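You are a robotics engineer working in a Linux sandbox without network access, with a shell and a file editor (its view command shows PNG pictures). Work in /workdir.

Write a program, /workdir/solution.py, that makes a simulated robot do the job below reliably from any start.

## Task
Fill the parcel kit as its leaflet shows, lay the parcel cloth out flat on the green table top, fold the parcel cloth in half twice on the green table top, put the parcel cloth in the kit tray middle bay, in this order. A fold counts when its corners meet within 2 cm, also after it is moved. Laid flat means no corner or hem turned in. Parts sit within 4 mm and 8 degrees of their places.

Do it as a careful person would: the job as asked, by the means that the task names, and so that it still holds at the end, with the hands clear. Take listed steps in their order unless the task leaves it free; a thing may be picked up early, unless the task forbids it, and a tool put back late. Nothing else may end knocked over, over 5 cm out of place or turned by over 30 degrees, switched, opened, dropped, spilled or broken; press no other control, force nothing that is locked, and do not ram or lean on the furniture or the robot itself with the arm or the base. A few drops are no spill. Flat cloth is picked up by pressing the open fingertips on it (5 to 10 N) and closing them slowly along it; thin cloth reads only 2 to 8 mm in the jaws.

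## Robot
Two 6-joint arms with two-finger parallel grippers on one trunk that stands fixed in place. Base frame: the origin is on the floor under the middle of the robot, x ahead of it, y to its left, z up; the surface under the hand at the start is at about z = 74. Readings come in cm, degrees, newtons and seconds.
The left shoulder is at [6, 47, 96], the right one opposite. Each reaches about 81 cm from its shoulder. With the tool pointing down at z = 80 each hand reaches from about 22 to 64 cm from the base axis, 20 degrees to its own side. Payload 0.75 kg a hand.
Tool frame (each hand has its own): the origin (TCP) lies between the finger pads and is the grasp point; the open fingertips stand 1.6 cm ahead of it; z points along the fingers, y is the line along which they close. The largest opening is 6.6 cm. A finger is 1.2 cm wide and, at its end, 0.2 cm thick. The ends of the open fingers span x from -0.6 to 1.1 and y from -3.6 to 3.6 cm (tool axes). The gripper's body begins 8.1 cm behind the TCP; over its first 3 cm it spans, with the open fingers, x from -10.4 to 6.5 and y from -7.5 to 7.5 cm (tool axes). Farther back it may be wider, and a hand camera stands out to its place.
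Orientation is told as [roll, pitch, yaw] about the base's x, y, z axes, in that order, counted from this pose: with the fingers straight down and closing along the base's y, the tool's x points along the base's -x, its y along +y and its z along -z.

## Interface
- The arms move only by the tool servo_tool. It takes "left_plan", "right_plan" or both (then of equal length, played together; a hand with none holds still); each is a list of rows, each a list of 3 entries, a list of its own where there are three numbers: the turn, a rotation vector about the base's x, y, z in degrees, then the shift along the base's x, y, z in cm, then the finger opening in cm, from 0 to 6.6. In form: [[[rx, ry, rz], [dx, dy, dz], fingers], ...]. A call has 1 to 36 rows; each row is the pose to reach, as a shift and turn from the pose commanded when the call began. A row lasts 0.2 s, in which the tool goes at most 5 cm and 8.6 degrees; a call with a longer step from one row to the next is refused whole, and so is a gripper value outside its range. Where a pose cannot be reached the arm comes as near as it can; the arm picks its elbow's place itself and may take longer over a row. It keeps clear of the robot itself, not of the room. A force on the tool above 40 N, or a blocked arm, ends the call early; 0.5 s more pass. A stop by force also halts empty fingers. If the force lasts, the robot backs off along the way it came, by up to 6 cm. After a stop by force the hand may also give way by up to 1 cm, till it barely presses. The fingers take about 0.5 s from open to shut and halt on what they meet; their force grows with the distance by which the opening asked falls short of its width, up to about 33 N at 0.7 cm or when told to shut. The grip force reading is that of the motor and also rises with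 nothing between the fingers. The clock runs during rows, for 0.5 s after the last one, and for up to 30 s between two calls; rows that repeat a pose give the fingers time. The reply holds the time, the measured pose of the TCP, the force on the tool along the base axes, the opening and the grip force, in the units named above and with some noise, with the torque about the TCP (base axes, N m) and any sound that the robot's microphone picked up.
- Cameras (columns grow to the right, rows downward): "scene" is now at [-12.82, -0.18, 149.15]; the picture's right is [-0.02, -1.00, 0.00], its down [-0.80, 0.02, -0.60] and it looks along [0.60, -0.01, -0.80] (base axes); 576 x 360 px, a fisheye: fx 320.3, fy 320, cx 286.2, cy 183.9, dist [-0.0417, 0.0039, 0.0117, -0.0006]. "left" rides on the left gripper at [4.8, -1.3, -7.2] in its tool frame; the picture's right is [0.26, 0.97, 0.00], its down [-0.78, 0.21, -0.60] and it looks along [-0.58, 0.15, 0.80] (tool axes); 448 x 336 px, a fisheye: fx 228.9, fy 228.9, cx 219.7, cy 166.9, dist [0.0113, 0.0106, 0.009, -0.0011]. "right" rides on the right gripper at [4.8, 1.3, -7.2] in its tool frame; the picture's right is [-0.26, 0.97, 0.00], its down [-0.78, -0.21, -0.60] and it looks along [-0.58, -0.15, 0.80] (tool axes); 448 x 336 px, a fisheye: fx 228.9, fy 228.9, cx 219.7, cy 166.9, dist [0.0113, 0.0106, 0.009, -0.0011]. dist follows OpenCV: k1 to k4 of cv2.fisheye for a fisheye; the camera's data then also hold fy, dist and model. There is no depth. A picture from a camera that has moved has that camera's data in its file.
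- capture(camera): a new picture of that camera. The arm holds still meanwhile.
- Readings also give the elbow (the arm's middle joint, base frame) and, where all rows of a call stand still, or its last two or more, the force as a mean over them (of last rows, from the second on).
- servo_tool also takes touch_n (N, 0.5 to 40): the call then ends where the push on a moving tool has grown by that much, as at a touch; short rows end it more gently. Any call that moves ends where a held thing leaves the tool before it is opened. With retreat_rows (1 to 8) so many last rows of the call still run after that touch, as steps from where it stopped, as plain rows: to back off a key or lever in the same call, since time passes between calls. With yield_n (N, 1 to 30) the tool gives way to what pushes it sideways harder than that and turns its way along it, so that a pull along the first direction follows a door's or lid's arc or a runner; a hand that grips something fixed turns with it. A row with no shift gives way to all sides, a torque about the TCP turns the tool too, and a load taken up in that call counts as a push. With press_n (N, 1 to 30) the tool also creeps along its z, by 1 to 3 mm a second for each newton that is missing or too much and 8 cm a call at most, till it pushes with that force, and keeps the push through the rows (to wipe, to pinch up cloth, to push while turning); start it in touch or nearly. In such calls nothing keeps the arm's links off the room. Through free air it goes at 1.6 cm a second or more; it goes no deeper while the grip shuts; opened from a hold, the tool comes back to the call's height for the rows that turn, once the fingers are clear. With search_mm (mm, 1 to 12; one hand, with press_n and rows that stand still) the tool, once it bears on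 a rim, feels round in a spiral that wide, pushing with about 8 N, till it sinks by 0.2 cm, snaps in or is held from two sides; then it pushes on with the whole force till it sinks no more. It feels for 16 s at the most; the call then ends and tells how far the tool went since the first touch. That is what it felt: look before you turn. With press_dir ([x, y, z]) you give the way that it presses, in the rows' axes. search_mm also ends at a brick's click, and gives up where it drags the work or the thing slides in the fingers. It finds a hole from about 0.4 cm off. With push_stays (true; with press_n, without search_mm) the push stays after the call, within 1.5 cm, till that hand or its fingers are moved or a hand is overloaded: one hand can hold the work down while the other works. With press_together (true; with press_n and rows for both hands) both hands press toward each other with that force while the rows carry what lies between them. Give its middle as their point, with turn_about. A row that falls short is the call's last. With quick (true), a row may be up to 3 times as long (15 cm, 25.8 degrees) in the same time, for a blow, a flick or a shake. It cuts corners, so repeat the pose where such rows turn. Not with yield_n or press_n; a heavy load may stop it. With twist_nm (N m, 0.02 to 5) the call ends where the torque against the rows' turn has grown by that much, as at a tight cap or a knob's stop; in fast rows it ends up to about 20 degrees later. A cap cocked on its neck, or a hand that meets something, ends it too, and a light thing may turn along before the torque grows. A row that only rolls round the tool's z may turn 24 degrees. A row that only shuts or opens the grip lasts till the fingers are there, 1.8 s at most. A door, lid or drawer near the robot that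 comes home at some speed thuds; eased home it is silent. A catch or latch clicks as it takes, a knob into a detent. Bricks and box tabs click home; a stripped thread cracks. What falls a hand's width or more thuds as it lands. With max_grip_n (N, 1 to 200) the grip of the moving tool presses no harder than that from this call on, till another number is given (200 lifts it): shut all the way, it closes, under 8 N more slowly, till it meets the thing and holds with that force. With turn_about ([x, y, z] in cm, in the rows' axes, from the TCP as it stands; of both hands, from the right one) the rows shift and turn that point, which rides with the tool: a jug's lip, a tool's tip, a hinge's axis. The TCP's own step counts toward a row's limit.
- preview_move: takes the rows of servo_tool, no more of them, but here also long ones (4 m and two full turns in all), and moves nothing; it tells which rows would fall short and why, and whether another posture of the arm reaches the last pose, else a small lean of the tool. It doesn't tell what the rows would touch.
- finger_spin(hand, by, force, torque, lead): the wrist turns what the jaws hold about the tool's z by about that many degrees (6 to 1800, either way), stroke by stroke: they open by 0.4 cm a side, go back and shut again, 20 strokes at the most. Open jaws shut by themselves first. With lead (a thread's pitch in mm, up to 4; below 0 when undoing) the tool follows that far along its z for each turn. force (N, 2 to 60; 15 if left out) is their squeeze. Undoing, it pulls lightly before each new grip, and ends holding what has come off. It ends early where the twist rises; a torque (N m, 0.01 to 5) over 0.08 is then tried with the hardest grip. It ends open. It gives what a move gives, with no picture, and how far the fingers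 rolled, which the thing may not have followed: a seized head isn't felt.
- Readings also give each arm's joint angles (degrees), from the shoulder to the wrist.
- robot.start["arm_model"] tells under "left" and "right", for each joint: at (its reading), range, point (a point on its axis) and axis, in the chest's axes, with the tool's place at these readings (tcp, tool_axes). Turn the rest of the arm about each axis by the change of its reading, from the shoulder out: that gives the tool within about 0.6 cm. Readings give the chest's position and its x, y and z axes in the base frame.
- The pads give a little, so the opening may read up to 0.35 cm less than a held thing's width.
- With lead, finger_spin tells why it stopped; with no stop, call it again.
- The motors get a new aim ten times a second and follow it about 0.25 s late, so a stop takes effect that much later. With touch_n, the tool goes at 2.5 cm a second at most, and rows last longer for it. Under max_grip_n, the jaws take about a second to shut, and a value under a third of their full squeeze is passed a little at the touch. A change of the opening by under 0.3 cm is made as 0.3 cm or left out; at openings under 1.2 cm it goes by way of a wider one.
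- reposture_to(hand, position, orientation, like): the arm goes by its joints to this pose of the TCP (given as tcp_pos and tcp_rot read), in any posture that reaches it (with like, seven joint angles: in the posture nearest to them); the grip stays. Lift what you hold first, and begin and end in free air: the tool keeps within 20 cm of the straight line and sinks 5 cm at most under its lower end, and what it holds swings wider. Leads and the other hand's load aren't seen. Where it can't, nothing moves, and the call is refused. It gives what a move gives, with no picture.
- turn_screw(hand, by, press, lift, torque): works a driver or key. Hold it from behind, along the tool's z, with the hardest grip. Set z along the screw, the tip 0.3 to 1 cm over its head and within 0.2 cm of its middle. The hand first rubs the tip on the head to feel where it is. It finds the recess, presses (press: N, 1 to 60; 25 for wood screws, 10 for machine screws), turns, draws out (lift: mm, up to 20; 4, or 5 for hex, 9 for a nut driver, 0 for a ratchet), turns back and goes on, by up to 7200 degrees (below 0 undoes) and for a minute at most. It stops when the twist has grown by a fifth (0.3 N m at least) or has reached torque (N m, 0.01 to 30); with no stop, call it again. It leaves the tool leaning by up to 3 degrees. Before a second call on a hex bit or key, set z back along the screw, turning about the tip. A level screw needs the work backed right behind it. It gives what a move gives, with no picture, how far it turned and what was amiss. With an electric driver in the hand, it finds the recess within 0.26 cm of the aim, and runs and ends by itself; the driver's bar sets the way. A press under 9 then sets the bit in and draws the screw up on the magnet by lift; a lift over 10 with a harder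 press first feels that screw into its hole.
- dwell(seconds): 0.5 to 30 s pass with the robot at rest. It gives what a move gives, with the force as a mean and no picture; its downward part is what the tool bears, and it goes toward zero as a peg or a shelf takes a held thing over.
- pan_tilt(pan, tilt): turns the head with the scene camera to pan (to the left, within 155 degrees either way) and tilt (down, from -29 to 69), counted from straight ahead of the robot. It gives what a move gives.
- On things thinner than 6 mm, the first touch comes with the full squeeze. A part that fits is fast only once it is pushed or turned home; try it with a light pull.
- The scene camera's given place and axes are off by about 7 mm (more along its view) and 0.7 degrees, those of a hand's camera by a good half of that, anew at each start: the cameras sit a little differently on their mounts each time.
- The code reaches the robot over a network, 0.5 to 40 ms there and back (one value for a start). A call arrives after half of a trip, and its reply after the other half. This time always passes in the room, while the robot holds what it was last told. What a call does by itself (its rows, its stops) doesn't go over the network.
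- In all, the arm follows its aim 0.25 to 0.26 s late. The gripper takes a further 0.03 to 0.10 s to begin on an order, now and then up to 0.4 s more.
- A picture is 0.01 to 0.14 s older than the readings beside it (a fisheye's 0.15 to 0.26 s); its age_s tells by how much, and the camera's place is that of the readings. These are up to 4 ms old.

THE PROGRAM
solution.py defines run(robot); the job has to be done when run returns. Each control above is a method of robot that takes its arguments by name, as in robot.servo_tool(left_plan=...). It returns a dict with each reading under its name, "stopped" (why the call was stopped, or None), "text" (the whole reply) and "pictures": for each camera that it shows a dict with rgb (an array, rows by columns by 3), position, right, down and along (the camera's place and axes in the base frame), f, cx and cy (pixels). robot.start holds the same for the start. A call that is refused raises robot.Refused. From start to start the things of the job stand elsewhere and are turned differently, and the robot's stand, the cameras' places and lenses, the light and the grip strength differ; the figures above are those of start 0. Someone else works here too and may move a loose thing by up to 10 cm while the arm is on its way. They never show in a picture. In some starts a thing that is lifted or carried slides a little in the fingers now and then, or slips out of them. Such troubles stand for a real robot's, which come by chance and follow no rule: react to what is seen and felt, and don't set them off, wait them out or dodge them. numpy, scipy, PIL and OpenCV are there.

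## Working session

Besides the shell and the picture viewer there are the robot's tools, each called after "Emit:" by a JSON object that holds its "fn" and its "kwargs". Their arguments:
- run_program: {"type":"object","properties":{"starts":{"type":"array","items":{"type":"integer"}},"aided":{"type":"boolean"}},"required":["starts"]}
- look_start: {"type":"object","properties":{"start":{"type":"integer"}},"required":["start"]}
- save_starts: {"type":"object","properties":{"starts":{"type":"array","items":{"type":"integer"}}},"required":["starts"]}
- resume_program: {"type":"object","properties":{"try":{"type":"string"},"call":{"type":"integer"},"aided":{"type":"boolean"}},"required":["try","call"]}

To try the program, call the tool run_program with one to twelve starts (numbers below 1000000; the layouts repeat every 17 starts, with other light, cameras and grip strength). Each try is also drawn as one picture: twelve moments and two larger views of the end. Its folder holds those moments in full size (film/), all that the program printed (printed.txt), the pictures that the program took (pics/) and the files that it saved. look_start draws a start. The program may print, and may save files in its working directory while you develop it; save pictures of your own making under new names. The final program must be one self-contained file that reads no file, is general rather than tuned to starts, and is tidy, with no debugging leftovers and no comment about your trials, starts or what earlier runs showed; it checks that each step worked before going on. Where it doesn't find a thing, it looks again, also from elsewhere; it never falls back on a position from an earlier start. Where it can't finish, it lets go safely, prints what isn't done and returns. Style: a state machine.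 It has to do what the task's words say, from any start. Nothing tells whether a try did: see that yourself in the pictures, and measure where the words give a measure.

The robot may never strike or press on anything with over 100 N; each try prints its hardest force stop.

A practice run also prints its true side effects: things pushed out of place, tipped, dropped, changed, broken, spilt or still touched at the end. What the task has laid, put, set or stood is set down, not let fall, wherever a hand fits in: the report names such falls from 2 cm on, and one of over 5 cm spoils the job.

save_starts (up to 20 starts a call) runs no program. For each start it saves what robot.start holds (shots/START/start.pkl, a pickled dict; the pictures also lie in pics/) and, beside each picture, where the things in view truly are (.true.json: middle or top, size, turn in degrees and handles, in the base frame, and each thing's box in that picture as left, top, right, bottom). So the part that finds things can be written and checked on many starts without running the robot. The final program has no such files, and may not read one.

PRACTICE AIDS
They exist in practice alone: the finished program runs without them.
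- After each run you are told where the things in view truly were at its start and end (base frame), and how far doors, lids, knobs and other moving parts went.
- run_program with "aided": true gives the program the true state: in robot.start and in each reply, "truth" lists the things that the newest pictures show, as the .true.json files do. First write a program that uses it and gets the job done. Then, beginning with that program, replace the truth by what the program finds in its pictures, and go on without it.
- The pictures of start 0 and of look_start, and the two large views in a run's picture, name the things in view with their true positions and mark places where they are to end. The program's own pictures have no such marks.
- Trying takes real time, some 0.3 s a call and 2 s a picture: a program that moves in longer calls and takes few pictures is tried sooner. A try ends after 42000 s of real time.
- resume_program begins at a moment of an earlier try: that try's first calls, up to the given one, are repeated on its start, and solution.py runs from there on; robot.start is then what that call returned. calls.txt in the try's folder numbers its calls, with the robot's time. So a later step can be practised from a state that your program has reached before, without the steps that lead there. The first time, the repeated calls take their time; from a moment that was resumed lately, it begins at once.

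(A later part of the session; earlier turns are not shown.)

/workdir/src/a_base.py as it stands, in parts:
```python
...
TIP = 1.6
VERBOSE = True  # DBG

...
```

```bash
cd /workdir && cat src/f_kit.py src/z_job.py dev/dbg.py dev/build.py dev/m.py dev/cam.py
```

```text
# ---------------------------------------------------------------- filling the kit

class Slot:
    """A place for a shape in a host, whose top is the rim of that place."""

    def __init__(self, shape, host, place):
        self.shape, self.host, self.place, self.thing = shape, host, place, None
        self.spins = np.arange(0, 360, 180 if isinstance(shape, Block) else 90 if shape.sides == 4 else 15)

    @property
    def T(self):
        return self.host.T @ pose(self.place)


def lowest_tip(poses):
    return apply(poses, [[-0.6, 0, TIP], [1.1, 0, TIP]])[..., 2].min(-1)


def backed(poses, distance):
    return poses @ pose(-distance * Z)


def wide(shape):
    return min(OPEN, shape.width + 2.2)


def grasps(shape, T):
    """Tool poses that hold a shape lying or standing at T, their costs, and a label for how it sits in the hand."""
    if isinstance(shape, Block):
        along, yaw, pitch = mesh(np.arange(-8, 9, 2), (0, 180), (-40, -25, -12, 0, 12, 25, 35)).T
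        poses = pose(along[:, None] * X, tool(yaw, pitch))
        poses[:, 2, 3] = -1.75 - lowest_tip(poses)
        return T @ poses, np.abs(along) / 3 + np.abs(pitch - 5) / 40, np.arange(len(poses))
    if T[2, 2] > 0.9:
        yaws = heading(T[:, 0]) + np.arange(0, 360, 90 if shape.sides == 4 else 15)
        yaw, pitch = mesh(yaws, (-45, -30, -15, 0, 15, 30, 45)).T
        poses = pose(apply(T, shape.grip * Z), tool(yaw, pitch)) @ pose((-0.2, 0, -0.3))
        return poses, (pitch / 30) ** 2 + 0.3 * (pitch < 0), pitch
    height, yaw, pitch = mesh((shape.grip - 0.7, shape.length / 2 + 0.5), heading(T[:, 2]) + np.array([0, 180]),
                              (-60, -45, -35, -20, 0, 20, 35)).T
    poses = pose(apply(T, height[:, None] * Z), tool(yaw, pitch)) @ pose((-0.2, 0, -0.7))
    surface = T[2, 3] - shape.profile[0, 1]
    poses[:, 2, 3] += np.maximum(0, surface + 0.25 - lowest_tip(poses))
    return poses, np.abs(pitch) / 90 + (shape.grip - height) / 8, np.arange(len(poses))


class Kit:
    """Takes the blocks and parts and seats them, in the leaflet's order."""

    def __init__(self, rig, finder):
        self.rig, self.finder = rig, finder
        self.slots = [Slot(shape, finder.tray, (0, side * TRAY.BAY, TRAY.FLOOR + 4))
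                      for shape, side in ((BLACK, 1), (PINK, -1))]
        for shape, block, holes in ((REEL, finder.black, (0, 3)), (BOTTLE, finder.black, (1, 2)),
                                    (CANDLE, finder.pink, (0, 4)), (WAX, finder.pink, (1, 3)), (SEAL, finder.pink, (2,))):
            self.slots += [Slot(shape, block, (block.shape.holes[k][0], 0, -4)) for k in holes]

    @property
    def slot(self):
        return next((slot for slot in self.slots if not slot.thing), None)

    def wanted(self):
        """The loose thing for the next slot that is nearest to the right arm."""
        things = [t for t in self.finder.loose(self.rig.things) if t.shape is self.slot.shape and t.T is not None]
        if not things:
            raise Retry(f"no {self.slot.shape.name} is in sight")
        return min(things, key=lambda t: norm(t.middle - self.rig.right.shoulder))

    # ------------------------------------------------------------ planning

    def effort(self, arm, poses, starts, opening, ignore, alone=True):
        """What it costs to bring the tool from starts to poses; infinite where it cannot."""
        (q, margin), (q_start, margin_start) = arm.ik(poses), arm.ik(starts)
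        margin = np.minimum(margin, margin_start)
        able = (margin > 1) & (np.abs(q - q_start).max(-1) < 60)
        costs = np.full(len(poses), np.inf)
        if able.any():
            ways = np.array([shifted(poses, s * (pos(starts) - pos(poses)))[able] for s in (0, 0.2, 0.5, 1)])
            gaps = self.rig.clearance(arm, ways, opening, ignore, alone).min(0)
            costs[able] = (np.where(gaps > 0.05, 1.2 * np.maximum(0, 1.8 - gaps) ** 2, np.inf)
                           + np.maximum(0, 1 - margin[able] / 10) + np.abs(q[able, 5] - arm.joints[5]) / 250)
        return costs

    def picks(self, arm, thing):
        """The best (cost, tool pose, pose in the hand) for each way to hold the thing, cheapest first."""
        shape, best = thing.shape, {}
        variants = [thing.T]
        if not thing.standing and isinstance(shape, Part) and shape.reversible:
            variants.append(thing.T @ pose(shape.length * Z, turn(0, 180)))
        for k, T in enumerate(variants):
            poses, costs, labels = grasps(shape, T)
            costs = costs + self.effort(arm, poses, backed(poses, 7), wide(shape), [thing])
            for n in np.argsort(costs)[:np.isfinite(costs).sum()]:
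                best.setdefault((k, labels[n]), (costs[n], poses[n], inv(poses[n]) @ T))
        return sorted(best.values(), key=lambda entry: entry[0])

    def seat_pose(self, slot, held, spins):
        poses = slot.T @ pose(R=turn(2, spins)) @ inv(held)
        poses[..., 2, 3] += np.maximum(0.05, slot.host.T[2, 3] + 0.25 - lowest_tip(poses))
        return poses

    def seating(self, held):
        """The cost and the spin of the best way for the right hand to seat what it holds so."""
        slot = self.slot
        poses = self.seat_pose(slot, held, slot.spins)
        costs = self.effort(self.rig.right, poses, shifted(poses, 7 * Z), min(OPEN, slot.shape.width + 1.0),
                            [slot.host, self.finder.tray])
        costs += 20 * (poses[:, 2, 2] > -0.75)
        return costs.min(), slot.spins[costs.argmin()]

    def staging(self, arm, thing, held):
        """The cost and the part's pose for the best free spot from which the right hand can take it."""
        shape, finder = thing.shape, self.finder
        spots = mesh(np.arange(24, 58, 1.5), np.arange(-45, 45, 1.5))
        points = on_table(spots, 1.0)
        room = np.min([t.distance(points) for t in self.rig.things if t.T is not None and t is not thing], 0)
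        green = sample(finder.scene.share("table"), finder.scene.pixel(on_table(spots))) > 0.5
        reach = norm(spots - self.rig.right.shoulder[:2])
        costs = (np.maximum(0, reach - 55) / 4 + 3 * (reach > 68) + np.maximum(0, 7 - room) ** 2 / 8 + 0.5 * ~green
                 + np.maximum(0, 29 - spots[:, 0]) / 6 + norm(spots - thing.middle[:2]) / 100)
        order = [k for k in np.argsort(costs) if room[k] > 2.8]
        best = (np.inf, None)
        for lying in (False, True):
            index, spins = mesh(order, np.arange(0, 360, 15)).T
            targets = shape.lying(spots[index], spins) if lying else pose(on_table(spots[index]), turn(2, spins))
            poses = targets @ inv(held)
            able = (arm.ik(poses)[1] > 4) & (poses[:, 2, 2] < -0.45) & (lowest_tip(poses) > TABLE)
            able = np.flatnonzero(able & ((room[index] > 6.5) | (not lying)))
            for batch in (able[:300:2], able[300:1500:5]):
                if len(batch) and best[1] is None:
                    total = costs[index[batch]] + 8 * lying + self.effort(
                        arm, poses[batch], backed(poses[batch], 7), wide(shape), [thing])
                    if np.isfinite(total.min()):
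                        best = (total.min(), targets[batch[total.argmin()]])
        return best

    def handover(self, block, left_ways):
        """The best (cost, left way, block's pose in the air, pose in the right hand) for passing a block on."""
        left, right = self.rig.arms
        poses, costs, _ = grasps(block.shape, np.eye(4))
        costs = costs + [self.seating(inv(T))[0] for T in poses]
        x, y, z, yaw = mesh((33, 29, 38), (0, -5, 5), (93, 97), np.arange(0, 360, 22.5)).T
        stages = pose(np.c_[x, y, z], turn(2, yaw))
        pairs = sorted(((way[0] + costs[k], way, poses[k]) for way in left_ways
                        for k in np.flatnonzero(np.isfinite(costs))), key=lambda entry: entry[0])
        for cost, way, taking in pairs:
            giving = inv(way[2])
            hands = [(c[:-14], r[:-14]) for c, r in (left.balls(giving, OPEN), right.balls(taking, OPEN))]
            if apart(*hands) < 2.5:
                continue
            efforts = sum(self.effort(arm, stages @ T, backed(stages @ T, 8), OPEN, [block])
                          for arm, T in ((left, giving), (right, taking)))
            for k in np.argsort(efforts)[:4]:
                if np.isfinite(efforts[k]) and apart(left.balls(stages[k] @ giving, OPEN),
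                                                     right.balls(stages[k] @ taking, OPEN)) > 2.2:
                    return cost + efforts[k], way, stages[k], inv(taking)
        return np.inf, None, None, None

    def plan(self, thing):
        """The arm, the tool pose and the pose in the hand with which to take a thing."""
        left, right = self.rig.arms
        plans = []
        for arm in (right, left):
            ways = self.picks(arm, thing)
            if arm is right and thing.standing:
                plans += [(cost + self.seating(held)[0], arm, T, held) for cost, T, held in ways[:12]]
            if plans and min(p[0] for p in plans) < 4:
                break
            if isinstance(thing.shape, Part) and (arm is left or not thing.standing):
                plans += [(cost + self.staging(arm, thing, held)[0] + 4 * thing.standing, arm, T, held)
                          for cost, T, held in ways[:24]]
            elif arm is left and ways:
                cost, way, _, _ = self.handover(thing, ways)
                plans += [(cost + 2, arm, *way[1:])] if way else []
        plans = [p for p in plans if np.isfinite(p[0])]
        log('plan', thing.shape.name, thing.T, [(round(float(p[0]), 1), p[1].name) for p in sorted(plans, key=lambda p: p[0])[:5]])  # DBG
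        if not plans:
            raise Retry(f"no hand can get at the {thing.shape.name}")
        return min(plans, key=lambda p: p[0])[1:]

    # ------------------------------------------------------------ taking

    def spot(self, thing, view):
        """Measures where a thing on the table is now."""
        finder = self.finder
        if isinstance(thing.shape, Part):
            return finder.track(thing, [view])
        fit = (finder.find_slab(thing, view, 1, (0.3, 0.3, 2, 0.5, 0.5, 0.1))
               or finder.find_slab(thing, view, 12, (0.3, 0.3, 2, 1.5, 1.5, 0.1)))
        if fit:
            finder.lay(thing, fit.T)
        return bool(fit)

    def take(self, thing):
        rig, shape = self.rig, thing.shape
        for _ in range(4):
            arm, grasp, held = self.plan(thing)
            rig.park(rig.other(arm))
            arm.grip = wide(shape)
            rig.go(arm, backed(grasp, 7))
            before, view = thing.T, rig.picture(arm)
            if not self.spot(thing, view):
                snap('lost', view, [(shape, before)])  # DBG
                thing.T = None
                raise Retry(f"the {shape.name} is not where it was")
            log('spot', shape.name, thing.T, pos(thing.T) - pos(before), dbg.truth(thing), 'grasp', grasp)  # DBG
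            snap('spot', view, [(shape, thing.T)])  # DBG
            self.finder.refresh(view)
            change = carried(shape, before, thing.T)
            if change is not None and np.isfinite(
                    self.effort(arm, (change @ grasp)[None], arm.tcp[None], wide(shape), [thing])[0]):
                grasp = change @ grasp
                break
        else:
            raise Retry(f"the {shape.name} does not stay in place")
        rig.slide(arm, backed(grasp, 4), grasp, step=2.0)
        self.grip(arm, thing, grasp @ held)
        rig.slide(arm, shifted(arm.tcp, 5 * Z), step=2.0)
        self.inspect(arm)
        return arm

    def grip(self, arm, thing, T):
        """Shuts the fingers on a thing at T."""
        self.rig.fingers({arm: 0}, thing.shape.squeeze)
        log('grip', thing.shape.name, arm.width, thing.shape.width, arm.force)  # DBG
        if not holds(arm, thing.shape):
            width = arm.width
            self.let_go(arm, wide(thing.shape))
            raise Retry(f"the fingers shut to {width} cm, not on the {thing.shape.name}")
        held = inv(arm.tcp) @ T
        axis = held[:3, 0 if isinstance(thing.shape, Block) else 2]
        held = pose(pos(held) * (1, 0, 1), swing(axis, unit(axis * (1, 0, 1))) @ held[:3, :3])
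        arm.load, arm.held, arm.taken = thing, held, held

    def let_go(self, arm, opening, away=7):
        self.rig.fingers({arm: opening})
        arm.load = None
        self.rig.slide(arm, backed(arm.tcp, away), step=2.0)

    def inspect(self, arm):
        """Measures how the load sits in the fingers; gives the view, with the load hidden."""
        thing, tcp = arm.load, arm.tcp
        shape = thing.shape
        if not holds(arm, shape):
            raise Retry(f"the {shape.name} has left the fingers")
        view = self.rig.picture(arm)
        T = tcp @ arm.taken
        if isinstance(shape, Block):
            shape = shape.squashed(arm.width)
            starts = [tcp @ pose((x, 0, z), turn(1, tilt)) @ arm.taken
                      for x, z, tilt in ((0, 0, 0), (0, 0.6, 0), (0, 0, 6), (0, 0, -6), (0.7, 0, 0), (-0.7, 0, 0))]
            firm, loose = (1, 1, 1, 0.2, 0.1, 0.1), (2, 4, 1.5, 0.5, 0.15, 0.4)
        else:
            x, z, tilt = mesh(np.linspace(-0.6, 0.6, 9), np.linspace(-0.5, 1.5, 9), np.linspace(-24, 24, 13)).T
            poses = tcp @ pose(np.c_[x, 0 * x, z], turn(1, tilt)) @ arm.taken
            scores = shape.rate([view], poses) - 0.03 * (np.abs(x) + np.abs(z) + np.abs(tilt) / 15)
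            starts = [T, tcp @ arm.held] + [poses[k] for k in np.argsort(-scores)[:2]]
            firm, loose = (0.5, 0.7, 0.01, 0.1, 0.06, 0.05), (0.7, 4, 0.01, 0.25, 0.08, 0.5)
        fit = Fit([view], shape, T, firm, (5, 3, 2), tcp, 1.0)
        slipped = max((Fit([view], shape, start, loose, (8, 5, 3, 2), tcp) for start in starts), key=lambda f: f.count)
        log('inspect', shape.name, [(f.count, round(f.quality, 2), (pos(f.T) - pos(T)) @ tcp[:3, :3], rotvec(f.T[:3, :3] @ T[:3, :3].T) @ tcp[:3, :3]) for f in (fit, slipped)])  # DBG
        if slipped.quality > max(0.35, fit.quality + 0.13):
            fit, arm.taken = slipped, inv(tcp) @ slipped.T
        if fit.quality > 0.25:
            arm.held = inv(tcp) @ fit.T
        thing.T = tcp @ arm.held
        log('   held', fit is slipped, dbg.truth(thing))  # DBG
        snap('inspect', view, [(shape, T), (shape, thing.T)]); keep('inspect%04d' % dbg.STATE['n'], (view.rgb, view.lens, view.frame, view.hidden, view.reference, tcp, T, shape.name, arm.width))  # DBG
        view.hide(apply(thing.T, shape.skin), 5)
        return view

    # ------------------------------------------------------------ passing on

    def pass_block(self):
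        rig, (left, right) = self.rig, self.rig.arms
        block = left.load
        _, _, stage, held = self.handover(block, [(0, None, left.held)])
        if stage is None:
            raise Retry("the hands cannot meet on the block")
        rig.go(left, stage @ inv(left.held))
        self.inspect(left)
        right.grip = OPEN
        rig.go(right, backed(block.T @ inv(held), 7))
        view = rig.picture(right)
        fit = Fit([view], block.shape.squashed(left.width), block.T, (1, 1, 1, 0.3, 0.3, 0.2), (8, 5, 3, 2), trust=1.0)
        log('pass', fit.count, fit.quality, block.T, fit.T); snap('pass', view, [(block.shape.squashed(left.width), fit.T)])  # DBG
        if not holds(left, block.shape):
            raise Retry(f"the {block.shape.name} has left the fingers")
        block.T = fit.T if fit.quality > 0.4 else block.T
        grasp = block.T @ inv(held)
        rig.slide(right, backed(grasp, 3), grasp, step=1.5)
        self.grip(right, block, block.T)
        self.let_go(left, OPEN, 8)
        rig.park(left)

    def set_down(self, arm):
        rig, thing = self.rig, arm.load
        _, target = self.staging(arm, thing, arm.held)
        if target is None:
            raise Retry(f"no free spot for the {thing.shape.name}")
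        rig.go(arm, shifted(target @ inv(arm.held), 3 * Z))
        self.inspect(arm)
        goal = shifted(target @ inv(arm.held), -0.03 * Z)
        rig.slide(arm, shifted(goal, 1.0 * Z), step=2.0)
        rig.slide(arm, goal, step=0.6, free=False)
        log('set down', target, pos(arm.tcp) - pos(goal), arm.force)  # DBG
        thing.T = target
        self.let_go(arm, wide(thing.shape))

    # ------------------------------------------------------------ seating

    def seat(self):
        rig, arm, slot = self.rig, self.rig.right, self.slot
        thing, host = arm.load, slot.host
        cost, spin = self.seating(arm.held)
        if not np.isfinite(cost):
            raise Retry(f"the {slot.shape.name} sits badly in the hand")

        def over(height):
            """The tool pose with the load's lowest point so high above the rim."""
            T = self.seat_pose(slot, arm.held, spin)
            return shifted(T, (host.T[2, 3] + height - apply(T @ arm.held, slot.shape.skin)[:, 2].min()) * Z)

        rig.go(arm, over(3.0))
        for attempt in range(4):
            view = self.inspect(arm)
            view.floor = host.T[2, 3] - 0.5
            for other in rig.things:
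                if other.placed and isinstance(other.shape, Part):
                    view.hide(apply(other.T, other.shape.skin * (1.15, 1.15, 1)), 2)
            fit = Fit([view], host.shape, host.T, (0.3, 0.3, 0.7, 0.2, 0.2, 0.08), (6, 4, 2))
            log('host', fit.count, fit.quality, pos(fit.T) - pos(host.T), rotvec(fit.T[:3, :3] @ host.T[:3, :3].T), dbg.truth(host)); snap('host', view, [(host.shape, fit.T)])  # DBG
            if fit.quality > 0.4:
                self.finder.lay(host, fit.T)
            elif attempt:
                self.finder.overview()
            rig.slide(arm, over(0.45), step=1.5)
            rig.settle(arm, over(0.45), pos(arm.held))
            if self.lower(arm, over(-0.7)) and self.lower(arm, self.seat_pose(slot, arm.held, spin)):
                break
            rig.slide(arm, over(3.0), step=1.5)
        else:
            raise Retry(f"the {slot.shape.name} does not go in")
        thing.T, thing.placed, slot.thing = slot.T @ pose(R=turn(2, spin)), True, thing
        rig.fingers({arm: slot.shape.width + 1.0})
        arm.load = None
        rig.slide(arm, shifted(arm.tcp, 6 * Z), step=2.0)
        log('seated', slot.shape.name, dbg.truth(thing))  # DBG

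    def lower(self, arm, goal):
        """Lowers the load; tells whether it got there."""
        stopped = self.rig.follow({arm: self.rig.way(arm, [goal], 0.8)}, free=False)
        log('lower', pos(arm.tcp) - pos(goal), arm.force, arm.width)  # DBG
        return not stopped and arm.tcp[2, 3] - goal[2, 3] < 0.35


def holds(arm, shape):
    return -shape.give < arm.width - shape.width < 0.35


def carried(shape, before, after):
    """The level move that takes a shape from one pose to the other, or None if it is a large one."""
    if abs(before[2, 2] - after[2, 2]) > 0.3:
        return None
    if isinstance(shape, Block):
        centre, spin = np.zeros(3), wrap(heading(after[:, 0]) - heading(before[:, 0]), 180)
    elif before[2, 2] < 0.9:
        centre = shape.length / 2 * Z
        spin = wrap(heading(after[:, 2]) - heading(before[:, 2]), 180 if shape.reversible else 360)
    else:
        centre, spin = np.zeros(3), wrap(heading(after[:, 0]) - heading(before[:, 0]), 90) * (shape.sides == 4)
    a, b = apply(before, centre), apply(after, centre)
    return pose(b, turn(2, spin)) @ pose(-a) if norm(b - a) < 1.5 and abs(spin) < 20 else None


# ---------------------------------------------------------------- the job

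class Job:
    """The state machine. Each state gives the name of the next one."""

    def __init__(self, robot):
        self.rig = Rig(robot)
        self.finder = Finder(self.rig)
        self.kit = Kit(self.rig, self.finder)
        self.views = []

    def wake(self):
        rig = self.rig
        rig.call("pan_tilt", pan=-3, tilt=52)
        rig.must({arm: arm.line(arm.tcp, pose(pos(arm.tcp) * (0, 1, 0) + (28, 0, 106), DOWN)) for arm in rig.arms})
        rig.park(*rig.arms)
        return "calibrate"

    def calibrate(self):
        self.finder.overview()
        snap('scene', self.finder.scene)  # DBG
        self.views = self.finder.calibrate()
        return "survey"

    def survey(self):
        self.finder.look_around(self.views)
        for t in self.finder.parts: log(t.shape.name, t.T, dbg.truth(t) if t.T is not None else '')  # DBG
        self.views = []
        return "take"

    def take(self):
        if not self.kit.slot:
            return "done"
        arm = self.kit.take(self.kit.wanted())
        if isinstance(arm.load.shape, Block):
            return "seat" if arm is self.rig.right else "pass on"
        return "seat" if arm is self.rig.right and arm.load.standing else "set down"

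    def pass_on(self):
        self.kit.pass_block()
        return "seat"

    def set_down(self):
        self.kit.set_down(next(arm for arm in self.rig.arms if arm.load))
        return "take"

    def seat(self):
        self.kit.seat()
        return "take"

    def run(self, state="wake"):
        while state != "done":
            dbg.mark(self, state, globals())  # DBG
            try:
                state = getattr(self, state.replace(" ", "_"))()
            except Retry as problem:
                print(state, problem)
                log('RETRY', problem)  # DBG
                return
        self.rig.park(*self.rig.arms)


def run(robot):
    if (again := dbg.resumed(robot, globals())): return again[0].run(again[1])  # DBG
    Job(robot).run()
import numpy as np, pickle, cv2, time, os
from PIL import Image
np.set_printoptions(suppress=True,linewidth=220,precision=2)
QUIET=[False]; ECHO=[False]; STATE={'t':0,'n':0}
def fmt(a):
    if isinstance(a,np.ndarray) and a.shape==(4,4):
        return 'P(%.2f %.2f %.2f|x %.1f|z %.3f %.3f %.3f)'%(*a[:3,3],np.degrees(np.arctan2(a[1,0],a[0,0])),*a[:3,2])
    if isinstance(a,(float,np.floating)): return '%.2f'%a
    if isinstance(a,(list,tuple)): return '('+' '.join(fmt(x) for x in a)+')'
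    return str(a)
def log(*a):
    s='[%d %.0f] '%(STATE['n'],STATE['t'])+' '.join(fmt(x) for x in a)
    if ECHO[0]: print(s)
    elif not QUIET[0]:
        with open('log.txt','a') as f: f.write(s+'\n')
def keep(name,obj):
    if ECHO[0] or QUIET[0]: return
    os.makedirs('keep',exist_ok=True)
    pickle.dump(obj,open('keep/%s.pkl'%name,'wb'))
def overlay(view,items=(),z=1):
    im=view.rgb.copy(); im[view.hidden>0]=im[view.hidden>0]//2+np.uint8([0,0,50])
    im=cv2.resize(im,None,fx=z,fy=z,interpolation=cv2.INTER_CUBIC)
    for k,it in enumerate(items):
        P=it[0].edges(it[1],view.eye)[0] if isinstance(it,tuple) else np.reshape(it,(-1,3))
        for u in (view.pixel(P)+.5)*z-.5: cv2.circle(im,(int(round(u[0])),int(round(u[1]))),1 if isinstance(it,tuple) else 2,[(0,255,255),(255,255,0),(255,0,255)][k%3],-1)
    return im
def snap(name,view,items=()):
    if ECHO[0] or QUIET[0]: return
    os.makedirs('dbg',exist_ok=True)
    im=view if isinstance(view,np.ndarray) else overlay(view,items,2)
    Image.fromarray(im).save('dbg/%04d_%s.jpg'%(STATE['n'],name.replace(' ','_')),quality=90)
def truth(thing):
    """the true entry nearest to a thing's supposed middle, as text"""
    try:
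        T=thing.T;m=thing.middle if hasattr(thing.shape,'length') else T[:3,3]-T[:3,2]*thing.shape.half[2]
        t=min((t for t in STATE['truth'] if t['name']==thing.shape.name),key=lambda t:np.linalg.norm(t['centre']-m))
        return 'mine-true %s true %s yaw %s tilt %s'%((m-t['centre']).round(2),t['centre'],t.get('yaw'),t.get('tilt'))
    except Exception as e: return ''
def _shared(G): return {k:v for k,v in G.items() if k in ('TRAY','BLACK','PINK','REEL','BOTTLE','CANDLE','WAX','SEAL','LEAFLET')}
def checkpoint(job,state,G):
    if ECHO[0] or QUIET[0]: return
    ids={id(v):k for k,v in _shared(G).items()};ids[id(job.rig.robot)]='robot'
    class P(pickle.Pickler):
        def persistent_id(s,o):
            if isinstance(o,type) and G.get(o.__name__) is o: return 'class '+o.__name__
            return ids.get(id(o))
        def reducer_override(s,o):
            if type(o).__name__=='View': return (object.__new__,(type(o),),dict(o.__dict__,maps=None))
            return NotImplemented
    os.makedirs('keep',exist_ok=True)
    P(open('keep/ck%04d.pkl'%STATE['n'],'wb'),2).dump((job,state,dict(STATE)))
def restore(path,robot,G):
    class U(pickle.Unpickler):
        def persistent_load(s,k): return robot if k=='robot' else G[k[6:]] if k.startswith('class ') else G[k]
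    job,state,st=U(open(path,'rb')).load();STATE.update(st)
    return job,state
def resumed(robot,G):
    """(job,state) if this run is a resume; dev/resume.json maps 'time' of the moment to a checkpoint"""
    import glob,json
    if robot.start.get('time',0)<1: return None
    best=None
    for d in open('/workdir/dev/resume.txt').read().split():
        for l in open(f'/workdir/runs/{d}/log.txt'):
            if ' CHECKPOINT ' in l:
                w=l.split();k=w.index('CHECKPOINT');miss=abs(float(w[k+2])-robot.start['left_tcp_pos'][0])+abs(float(w[k+3])-robot.start['right_tcp_pos'][1])+abs(float(w[k+4])-robot.start['time'])/20
                if best is None or miss<=best[0]: best=(miss,f'/workdir/runs/{d}/keep/ck%04d.pkl'%int(w[k+1]))
    job,state=restore(best[1],robot,G);log('resumed',best)
    return job,state
def mark(job,state,G):
    log('STATE',state,'CHECKPOINT',STATE['n'],job.rig.left.fk(job.rig.left.q)[0,3],job.rig.right.fk(job.rig.right.q)[1,3],float(STATE['t']))
    checkpoint(job,state,G)
import glob,sys,re
# usage: build.py [final | driver.py]
src=''.join(open(f).read() for f in sorted(glob.glob('/workdir/src/*.py')))
open('/workdir/dev/lib.py','w').write(src)
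a=sys.argv[1] if len(sys.argv)>1 else None
if a=='final': src=''.join(l for l in src.splitlines(True) if not l.rstrip().endswith('# DBG'))
elif a and a!='dev': src+='\n\n'+open(a).read()
if a: open('/workdir/solution.py','w').write(src)
# usage: m.py run cols scale pattern...   montage of dbg pictures
import sys,glob; sys.path.insert(0,'/workdir/dev')
from cam import *
run,cols,scale=sys.argv[1],int(sys.argv[2]),float(sys.argv[3])
fs=[f for p in sys.argv[4:] for f in sorted(glob.glob(f'/workdir/runs/{run}/{p}' if '/' in p else f'/workdir/runs/{run}/dbg/*{p}*'))]
mont([np.array(Image.open(f).convert('RGB')) for f in fs],cols,'/workdir/pics/a.png',scale,[f.split('/')[-3][-8:]+' '+f.split('/')[-1] for f in fs]);print(len(fs))
import numpy as np, cv2, json
from PIL import Image
def load(path):
    p=json.load(open(path[:-4]+'.json')); p={k:(np.array(v) if isinstance(v,list) else v) for k,v in p.items()}
    p['rgb']=np.array(Image.open(path).convert('RGB')); return p
def proj(p,X):
    X=np.asarray(X,float); d=X-p['position']
    x=d@p['right'];y=d@p['down'];z=d@p['along']
    r=np.hypot(x,y)+1e-12; th=np.arctan2(r,z); k=p['dist']
    td=th*(1+k[0]*th**2+k[1]*th**4+k[2]*th**6+k[3]*th**8)
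    return np.stack([p['cx']+p['f']*td*x/r,p['cy']+p['fy']*td*y/r],-1)
def warp(p,o,u,v,w,h,interp=cv2.INTER_CUBIC):
    i,j=np.meshgrid(np.arange(w),np.arange(h))
    X=np.array(o)+i[...,None]*np.array(u)+j[...,None]*np.array(v)
    m=proj(p,X).astype(np.float32)
    return cv2.remap(p['rgb'],m[...,0],m[...,1],interp)
def mont(ims,cols,path,scale=1.0,labels=None):
    ims=[cv2.resize(np.ascontiguousarray(i),None,fx=scale,fy=scale,interpolation=cv2.INTER_CUBIC if scale>1 else cv2.INTER_AREA) for i in ims]
    h=max(i.shape[0] for i in ims);w=max(i.shape[1] for i in ims)
    rows=(len(ims)+cols-1)//cols
    W=np.zeros((rows*h,cols*w,3),np.uint8)
    for k,i in enumerate(ims):
        if i.ndim==2: i=np.dstack([i]*3)
        i=i.copy()
        if labels: cv2.putText(i,str(labels[k]),(3,14),0,0.5,(255,255,0),1)
        W[k//cols*h:k//cols*h+i.shape[0],k%cols*w:k%cols*w+i.shape[1]]=i
    Image.fromarray(W).save(path)
```

```bash
cd /workdir && sed -i 's/^VERBOSE = True/VERBOSE = False/' src/a_base.py && python3 dev/build.py dev
```

```text
(no output)
```

Emit:
{"fn": "run_program", "kwargs": {"starts": [0,1,2], "aided": true}}

```text
start 0: the program ran to its end; ended at 87 s after 39 calls; force stops 0; side effects: none; picture: runs/008_start0/film.png
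truly, at the start (base frame, cm): black foam block middle [31.9, 47.0, 76.0], turned 25.0 degrees; pink foam block middle [37.4, 27.6, 76.0], turned -78.0 degrees; thread reel middle [31.7, 17.3, 77.1], turned -95.0 degrees; gum bottle middle [49.0, -13.1, 77.9], turned -147.0 degrees; gum bottle middle [25.4, 0.3, 77.9], turned 121.0 degrees; thread reel middle [44.3, 42.9, 77.1], turned 8.0 degrees; candle middle [20.9, 21.1, 78.2], turned -86.0 degrees; wax stick middle [23.5, 11.9, 74.8], turned -105.0 degrees; parcel seal middle [37.6, 17.2, 78.2], turned 145.0 degrees; wax stick middle [32.1, -0.3, 74.8], turned -114.0 degrees; candle middle [42.1, -8.7, 78.2], turned -118.0 degrees; parcel cloth middle [46.1, 7.1, 75.7], its own corners [[35.1, 14.5, 74.1], [46.9, 14.5, 74.1], [61.2, 4.0, 74.1], [42.1, -6.3, 74.1]], 32% lying open; green table top top [47.0, 0.0, 74.0], turned -90.0 degrees; kit tray middle bay top [34.0, -33.0, 74.4], turned -90.0 degrees; parcel kit leaflet middle [62.2, 37.2, 87.3], turned -89.0 degrees; kit tray middle [34.0, -33.0, 75.5], turned -90.0 degrees
truly, at the end (base frame, cm): black foam block middle [31.9, 47.0, 76.0], turned 25.0 degrees; pink foam block middle [37.4, 27.6, 76.0], turned -78.0 degrees; thread reel middle [31.7, 17.3, 77.1], turned -95.0 degrees; gum bottle middle [49.0, -13.1, 77.9], turned -147.0 degrees; gum bottle middle [25.4, 0.3, 77.9], turned 121.0 degrees; thread reel middle [44.3, 42.9, 77.1], turned 8.0 degrees; candle middle [20.9, 21.1, 78.2], turned -86.0 degrees; wax stick middle [23.5, 11.9, 74.8], turned -105.0 degrees; parcel seal middle [37.6, 17.2, 78.2], turned 145.0 degrees; wax stick middle [32.1, -0.3, 74.8], turned -114.0 degrees; candle middle [42.1, -8.7, 78.2], turned -118.0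 degrees; parcel cloth middle [46.1, 7.1, 75.7], its own corners [[35.1, 14.5, 74.1], [46.9, 14.5, 74.1], [61.2, 4.0, 74.1], [42.1, -6.3, 74.1]], 32% lying open; green table top top [47.0, 0.0, 74.0], turned -90.0 degrees; kit tray middle bay top [34.0, -33.0, 74.4], turned -90.0 degrees; parcel kit leaflet middle [62.2, 37.2, 87.3], turned -89.0 degrees; kit tray middle [34.0, -33.0, 75.5], turned -90.0 degrees
take the black foam block is not where it was

start 1: the program ran to its end; ended at 309 s after 151 calls; force stops 0; side effects: none; picture: runs/008_start1/film.png
truly, at the start (base frame, cm): black foam block middle [43.3, 33.8, 76.0], turned 112.0 degrees; pink foam block middle [38.5, 21.0, 76.0], turned -90.0 degrees; thread reel middle [47.9, 7.9, 77.1], turned 174.0 degrees; gum bottle middle [61.9, 2.2, 77.9], turned 175.0 degrees; gum bottle middle [26.3, -19.1, 77.9], turned 176.0 degrees; thread reel middle [35.5, 4.4, 77.1], turned -180.0 degrees; candle middle [48.0, 14.8, 78.2], turned -116.0 degrees; wax stick middle [29.7, -11.0, 74.8], turned -60.0 degrees; parcel seal middle [43.2, -13.5, 78.2], turned -95.0 degrees; wax stick middle [31.2, 2.0, 74.8], turned -93.0 degrees; candle middle [49.1, -23.9, 78.2], turned -61.0 degrees; parcel cloth middle [49.8, -8.8, 75.8], its own corners [[39.7, -5.3, 74.1], [52.9, -4.4, 74.1], [65.2, -11.8, 74.1], [43.9, -18.6, 74.1]], 29% lying open; green table top top [52.0, -10.0, 74.0], turned -90.0 degrees; kit tray middle bay top [39.0, -43.0, 74.4], turned -90.0 degrees; kit tray middle [39.0, -43.0, 75.5], turned -90.0 degrees
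truly, at the end (base frame, cm): black foam block middle [39.0, -30.2, 76.4], turned 90.0 degrees; pink foam block middle [38.7, -55.2, 76.4], turned 89.0 degrees; thread reel middle [47.9, -30.2, 77.5], turned 130.0 degrees; gum bottle middle [61.9, 2.2, 77.9], turned 175.0 degrees; gum bottle middle [36.0, -30.1, 78.3], turned 147.0 degrees; thread reel middle [30.0, -30.1, 77.5], turned 169.0 degrees; candle middle [48.0, 14.8, 78.2], turned -116.0 degrees; wax stick middle [29.7, -11.0, 74.8], turned -60.0 degrees; parcel seal middle [43.2, -13.5, 78.2], turned -95.0 degrees; wax stick middle [31.2, 2.0, 74.8], turned -93.0 degrees; candle middle [49.1, -23.9, 78.2], turned -61.0 degrees; parcel cloth middle [49.8, -8.8, 75.8], its own corners [[39.7, -5.3, 74.1], [52.9, -4.4, 74.1], [65.2, -11.8, 74.1], [43.9, -18.6, 74.1]], 29% lying open; kit tray middle bay top [38.9, -42.7, 74.4], turned -91.0 degrees; kit tray middle [38.9, -42.7, 75.5], turned -91.0 degrees; foam corner middle [13.6, 87.0, 75.8], turned -90.0 degrees; folded orange t-shirt middle [35.1, 89.2, 77.5], turned -89.0 degrees
take no hand can get at the gum bottle

start 2: the program ran to its end; ended at 416 s after 208 calls; force stops 0; side effects: none; picture: runs/008_start2/film.png
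truly, at the start (base frame, cm): black foam block middle [32.3, 42.0, 76.0], turned 111.0 degrees; pink foam block middle [33.7, 26.3, 76.0], turned -101.0 degrees; thread reel middle [33.6, 12.0, 77.1], turned -100.0 degrees; gum bottle middle [25.6, -10.5, 77.9], turned -49.0 degrees; gum bottle middle [32.4, 3.3, 77.9], turned -4.0 degrees; thread reel middle [40.3, 15.9, 77.1], turned -24.0 degrees; candle middle [33.8, 18.0, 78.2], turned -54.0 degrees; wax stick middle [21.4, 7.4, 74.8], turned -69.0 degrees; parcel seal middle [32.8, -9.0, 78.2], turned -156.0 degrees; wax stick middle [27.4, 7.0, 74.8], turned -98.0 degrees; candle middle [40.1, -18.1, 78.2], turned -63.0 degrees; parcel cloth middle [47.6, -1.3, 75.6], its own corners [[36.9, 3.0, 74.1], [51.6, 6.9, 74.1], [60.7, -6.3, 74.1], [43.6, -14.5, 74.3]], 31% lying open; green table top top [47.0, -5.0, 74.0], turned -90.0 degrees; kit tray middle bay top [34.0, -38.0, 74.4], turned -90.0 degrees; kit tray middle [34.0, -38.0, 75.5], turned -90.0 degrees; parcel kit leaflet middle [61.5, 32.9, 87.3], turned -91.0 degrees
truly, at the end (base frame, cm): black foam block middle [33.9, -25.6, 76.4], turned -90.0 degrees; pink foam block middle [34.0, -50.5, 76.4], turned 90.0 degrees; thread reel middle [42.9, -25.6, 77.5], turned -115.0 degrees; gum bottle middle [36.8, -25.6, 78.3], turned -78.0 degrees; gum bottle middle [30.8, -25.6, 78.3], turned -48.0 degrees; thread reel middle [24.9, -25.7, 77.5], turned -68.0 degrees; candle middle [24.7, -50.5, 78.6], turned -128.0 degrees; wax stick middle [21.4, 7.4, 74.8], turned -69.0 degrees; parcel seal middle [32.8, -9.0, 78.2], turned -156.0 degrees; wax stick middle [27.4, 7.0, 74.8], turned -98.0 degrees; candle middle [43.4, -50.5, 78.6], turned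 -107.0 degrees; parcel cloth middle [47.6, -1.3, 75.6], its own corners [[36.9, 3.0, 74.1], [51.6, 6.9, 74.1], [60.7, -6.3, 74.1], [43.6, -14.5, 74.3]], 31% lying open; green table top top [47.0, -5.0, 74.0], turned -90.0 degrees; kit tray middle bay top [34.0, -38.0, 74.4], turned -90.0 degrees; kit tray middle [34.0, -38.0, 75.5], turned -90.0 degrees
take no hand can get at the wax stick
```

```bash
cd /workdir; for s in 0 1 2; do echo == $s; grep -v "learn\|STATE\|settle" runs/008_start$s/log.txt | cut -c1-230 | grep -v "slab" | tail -n 22; done; grep slab runs/008_start0/log.txt | tail -n 5
```

```text
== 0
[36 67] calibration [[ 0.23 -0.34  0.26 -1.82  1.85  1.82 -0.11  0.01 -0.04  0.24 -0.1  -0.02]
 [ 1.68  0.08  0.16 -3.83 -0.93 -5.76  0.36  0.26  0.1   0.13  0.39 -0.35]] [ 0.32 -0.88 -1.64 -0.56 -0.22 -0.04] [ 0.6  0.9  1.6  3.1  2.7  2.4  2.6  3.2  2.   3.3  3.9  3.4  3.4  5.   3.4  2.3  1.4  2.6  1.8  3.2  5.7  3.4  2.6 
[36 67] marks P(33.97 -32.99 77.00|x 0.5|z 0.000 0.000 1.000) P(31.24 47.24 78.00|x -64.4|z 0.000 0.000 1.000) P(36.86 27.91 78.00|x 12.1|z 0.000 0.000 1.000)
[36 67] survey ((thread reel 0.89 (43.70 43.30)) (thread reel 0.89 (31.10 17.70)) (thread reel 0.32 (31.50 20.40)) (thread reel 0.31 (31.50 15.00)) (gum bottle 0.63 (49.10 -12.90)) (gum bottle 0.61 (25.20 0.10)) (gum bottle 0.19 (
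[36 67] thread reel P(43.70 43.24 74.01|x 0.0|z -0.000 -0.000 1.000) mine-true [-0.6   0.34  0.01] true [44.3, 42.9, 77.1] yaw 8.0 tilt 0
[36 67] thread reel P(31.23 17.53 74.00|x 0.0|z 0.000 0.000 1.000) mine-true [-0.47  0.23  0.  ] true [31.7, 17.3, 77.1] yaw -95.0 tilt 0
[36 67] gum bottle P(48.94 -12.79 74.01|x -0.0|z -0.000 -0.000 1.000) mine-true [-0.06  0.31  0.06] true [49.0, -13.1, 77.9] yaw -147.0 tilt 0
[36 67] gum bottle P(25.08 0.46 74.01|x -0.0|z 0.000 0.000 1.000) mine-true [-0.32  0.16  0.06] true [25.4, 0.3, 77.9] yaw 121.0 tilt 0
[36 67] candle P(41.93 -8.48 74.00|x 0.0|z 0.000 -0.000 1.000) mine-true [-0.17  0.22 -0.2 ] true [42.1, -8.7, 78.2] yaw -118.0 tilt 0
[36 67] candle P(20.30 21.12 74.00|x 0.0|z -0.000 -0.000 1.000) mine-true [-0.6   0.02 -0.2 ] true [20.9, 21.1, 78.2] yaw -86.0 tilt 0
[36 67] wax stick P(30.08 -4.07 74.81|x -133.0|z 0.389 0.921 -0.000) mine-true [-0.27  0.38  0.01] true [32.1, -0.3, 74.8] yaw -114.0 tilt 90
[36 67] wax stick P(21.93 7.67 74.81|x 126.3|z 0.252 0.968 0.000) mine-true [-0.44  0.13  0.01] true [23.5, 11.9, 74.8] yaw -105.0 tilt 90
[36 67] parcel seal P(37.16 17.38 74.02|x 0.0|z -0.000 0.000 1.000) mine-true [-0.44  0.18  0.02] true [37.6, 17.2, 78.2] yaw 145.0 tilt 0
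[36 67] plan black foam block P(31.24 47.24 78.00|x -64.4|z 0.000 0.000 1.000) ((6.70 left))
[39 87] RETRY the black foam block is not where it was
== 1
[123 268] inspect thread reel ((25 0.45 [ 0.01 -0.01  0.01] [ 0.08  0.04 -0.  ]) (33 0.56 [-0.   -0.01  0.08] [-0.08  0.66 -0.  ]))
[123 268]    held False mine-true [ 0.88  0.52 -0.01] true [38.1, -3.8, 81.5] yaw 160.0 tilt 1
[125 273] inspect thread reel ((33 0.61 [0.04 0.04 0.01] [-0.19  0.03 -0.  ]) (32 0.60 [0.04 0.06 0.01] [-0.5  -0.18 -0.  ]))
[125 273]    held False mine-true [1.12 0.58 0.14] true [48.4, -30.7, 84.2] yaw 130.0 tilt 1
[125 273] host 41 0.55 [-0.21  0.25 -0.08] [-0.    0.13 -0.43] mine-true [1.29 0.19 0.  ] true [39.0, -30.2, 76.4] yaw 90.0 tilt 0
[131 280] lower [-0.06  0.09 -0.09] [ 1.2 -0.7  2.5] 3.25
[132 281] lower [-0.06  0.06  0.01] [1.3 1.6 2.8] 3.25
[134 284] seated thread reel mine-true [1.18 0.4  0.  ] true [47.9, -30.2, 77.5] yaw 130.0 tilt 0
[134 284] plan gum bottle P(27.20 -18.85 74.00|x -0.0|z 0.000 0.000 1.000) ((0.00 right) (0.30 right) (1.00 right) (1.10 right) (2.30 right))
[136 287] track gum bottle 0.74 ((0.77 (26.80 -19.00) 1.00))
[136 287] spot gum bottle P(27.30 -18.73 74.00|x -0.0|z 0.000 0.000 1.000) [0.1  0.11 0.  ] mine-true [1.   0.37 0.05] true [26.3, -19.1, 77.9] yaw 176.0 tilt 0 grasp P(27.30 -18.67 79.50|x -120.0|z 0.000 0.000 -1.000)
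[138 292] grip gum bottle 3.01 3.20 [-0.4 -0.3  3.9]
[140 293] inspect gum bottle ((39 0.57 [-0.01 -0.05  0.01] [ 0.24 -0.12 -0.  ]) (38 0.56 [-0.04 -0.09  0.06] [ 0.35 -0.07  0.  ]))
[140 293]    held False mine-true [0.97 0.41 0.01] true [26.2, -19.1, 82.8] yaw 176.0 tilt 0
[142 297] inspect gum bottle ((43 0.68 [ 0.04 -0.06  0.01] [ 0.28 -0.05 -0.  ]) (45 0.71 [ 0.02 -0.08  0.02] [ 0.62 -0.33 -0.  ]))
[142 297]    held False mine-true [1.14 0.44 0.04] true [36.0, -30.1, 85.3] yaw 146.0 tilt 0
[142 297] host 39 0.63 [ 0.05  0.01 -0.25] [-0.03 -0.35  0.28] mine-true [1.08 0.44 0.  ] true [39.0, -30.2, 76.4] yaw 90.0 tilt 0
[148 304] lower [-0.06 -0.07 -0.1 ] [ 0.7 -0.3  3.2] 3.01
[149 306] lower [ 0.01 -0.02 -0.02] [0.7 0.2 2.5] 3.01
[151 309] seated gum bottle mine-true [1.13 0.35 0.05] true [36.0, -30.1, 78.3] yaw 147.0 tilt 0
[151 309] plan gum bottle P(62.75 2.64 74.01|x 0.0|z 0.000 -0.000 1.000) ()
[151 309] RETRY no hand can get at the gum bottle
== 2
[181 366] track candle 0.79 ((0.79 (34.40 18.50) 1.00))
[181 366] spot candle P(34.37 18.36 74.00|x 0.0|z 0.000 -0.000 1.000) [ 0.01  0.03 -0.01] mine-true [ 0.57  0.36 -0.2 ] true [33.8, 18.0, 78.2] yaw -54.0 tilt 0 grasp P(34.46 18.16 81.02|x 120.0|z 0.000 0.000 -1.000)
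[183 370] grip candle 1.89 2.00 [-1.5  1.6  3.3]
[185 372] inspect candle ((32 0.60 [ 0.03  0.06 -0.02] [-0.24  0.25  0.  ]) (41 0.76 [ 0.09  0.05 -0.26] [-0.66 -0.84 -0.  ]))
[185 372]    held True mine-true [ 0.43  0.4  -0.02] true [33.7, 18.1, 83.1] yaw -54.0 tilt 0
[187 374] inspect candle ((33 0.61 [ 0.01  0.   -0.  ] [ 0.   -0.05 -0.  ]) (42 0.76 [ 0.02 -0.   -0.08] [-0.2  -0.58 -0.  ]))
[187 374]    held True mine-true [0.61 0.5  0.01] true [33.9, -0.5, 81.2] yaw -54.0 tilt 1
[189 377] set down P(34.50 0.00 74.00|x 0.0|z 0.000 0.000 1.000) [-0.02 -0.08  0.36] [-4.9  8.1  5.7]
[191 380] plan candle P(34.50 0.00 74.00|x 0.0|z 0.000 0.000 1.000) ((0.10 right) (0.50 right) (1.10 right) (1.20 right) (2.20 right))
[194 393] track candle 0.80 ((0.81 (34.30 -0.40) 1.00))
[194 393] spot candle P(34.56 -0.19 74.00|x 0.0|z 0.000 0.000 1.000) [ 0.06 -0.19  0.  ] mine-true [ 0.66  0.31 -0.2 ] true [33.9, -0.5, 78.2] yaw -53.0 tilt 0 grasp P(34.55 0.19 81.00|x -105.0|z 0.000 0.000 -1.000)
[196 398] grip candle 1.89 2.00 [-4.3 -6.3  2.2]
[198 399] inspect candle ((37 0.66 [ 0.03  0.09 -0.01] [-0.55  0.08 -0.  ]) (42 0.75 [ 0.07  0.14 -0.19] [-0.75 -0.63 -0.  ]))
[198 399]    held False mine-true [ 0.72  0.41 -0.24] true [33.8, -0.7, 82.8] yaw -53.0 tilt 1
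[200 405] inspect candle ((26 0.52 [0.03 0.09 0.01] [-0.4   0.01  0.  ]) (36 0.69 [ 0.05  0.11 -0.06] [-0.86 -0.15 -0.03]))
[200 405]    held True mine-true [ 1.15  0.18 -0.08] true [24.7, -50.6, 85.3] yaw -128.0 tilt 0
[200 405] host 47 0.55 [-0.07 -0.04  0.09] [-0.05  0.17 -0.26] mine-true [1.28 0.22 0.  ] true [34.0, -50.5, 76.4] yaw 90.0 tilt 0
[205 411] lower [-0.02  0.02  0.12] [ 0.5 -0.3  2.4] 1.89
[206 413] lower [-0.01  0.09  0.03] [1.7 0.6 5. ] 1.89
[208 416] seated candle mine-true [ 1.21  0.09 -0.2 ] true [24.7, -50.5, 78.6] yaw -128.0 tilt 0
[208 416] plan wax stick P(23.65 3.47 74.81|x 131.2|z -0.369 0.929 0.000) ()
[208 416] RETRY no hand can get at the wax stick
[30 48] slab pink foam block 165 0.75 P(36.60 27.72 78.19|x 11.8|z -0.001 -0.009 1.000)
[34 64] slab kit tray 207 0.76 P(33.46 -32.81 76.25|x 0.2|z 0.002 -0.006 1.000)
[36 67] slab kit tray 241 0.81 P(33.97 -32.82 77.23|x 0.4|z -0.003 -0.000 1.000)
[39 87] slab black foam block 68 0.38 P(31.25 47.28 77.84|x -64.4|z 0.001 -0.001 1.000)
[39 87] slab black foam block 67 0.37 P(31.25 47.27 77.84|x -64.4|z 0.001 -0.001 1.000)
```

```bash
cd /workdir && python3 dev/m.py 008_start0 2 0.8 scene lost
```

```text
2
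```

```bash
cd /workdir && for s in 0 1 2; do echo == $s; ls -l --time-style=full-iso runs/008_start$s/keep/ck* | awk '{print $7,$9}' | sed 's/\.[0-9]* .*ck/ /' | tr '\n' ' '; echo; grep STATE runs/008_start$s/log.txt | awk '{print $1,$2,$4}' | tr '\n' ' '; echo; ls -l --time-style=full-iso runs/008_start$s/film.png; done
```

```text
== 0
11:04:21 0000.pkl 11:04:42 0003.pkl 11:07:29 0036.pkl 
[0 0] wake [3 8] calibrate [36 67] survey [36 67] take 
-rw-r--r-- 1 agent agent 1317165 1970-01-01 00:00:00.000000000 +0000 runs/008_start0/film.png
== 1
11:04:18 0000.pkl 11:04:38 0003.pkl 11:07:19 0035.pkl 11:08:15 0041.pkl 11:10:19 0051.pkl 11:11:12 0058.pkl 11:12:19 0065.pkl 11:14:33 0075.pkl 11:16:25 0087.pkl 11:17:13 0094.pkl 11:18:38 0102.pkl 11:19:52 0110.pkl 11:20:17 0116.pkl 11:21:22 0123.pkl 11:22:43 0134.pkl 11:23:16 0140.pkl 11:24:25 0151.pkl 
[0 0] wake [3 8] calibrate [35 67] survey [35 67] take [41 87] pass [51 114] seat [58 125] take [65 143] pass [75 170] seat [87 192] take [94 207] seat [102 220] take [110 241] set [116 249] take [123 268] seat [134 284] take [140 293] seat [151 309] take 
-rw-r--r-- 1 agent agent 1337014 1970-01-01 00:00:00.000000000 +0000 runs/008_start1/film.png
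== 2
11:04:22 0000.pkl 11:04:43 0003.pkl 11:07:37 0036.pkl 11:08:38 0043.pkl 11:11:01 0053.pkl 11:12:44 0062.pkl 11:13:53 0069.pkl 11:15:56 0079.pkl 11:17:12 0089.pkl 11:17:47 0095.pkl 11:19:01 0103.pkl 11:19:56 0110.pkl 11:20:28 0116.pkl 11:21:29 0123.pkl 11:22:42 0131.pkl 11:23:11 0137.pkl 11:23:58 0144.pkl 11:24:29 0150.pkl 11:25:33 0161.pkl 11:25:57 0167.pkl 11:27:00 0178.pkl 11:27:50 0185.pkl 11:28:24 0191.pkl 11:29:15 0198.pkl 11:30:19 0208.pkl 
[0 0] wake [3 8] calibrate [36 66] survey [36 66] take [43 89] pass [53 120] seat [62 140] take [69 157] pass [79 183] seat [89 201] take [95 214] seat [103 228] take [110 244] set [116 255] take [123 274] seat [131 287] take [137 296] seat [144 307] take [150 316] seat [161 333] take [167 341] seat [178 357] take [185 372] set [191 380] take [198 399] seat [208 416] take 
-rw-r--r-- 1 agent agent 1364311 1970-01-01 00:00:00.000000000 +0000 runs/008_start2/film.png
```

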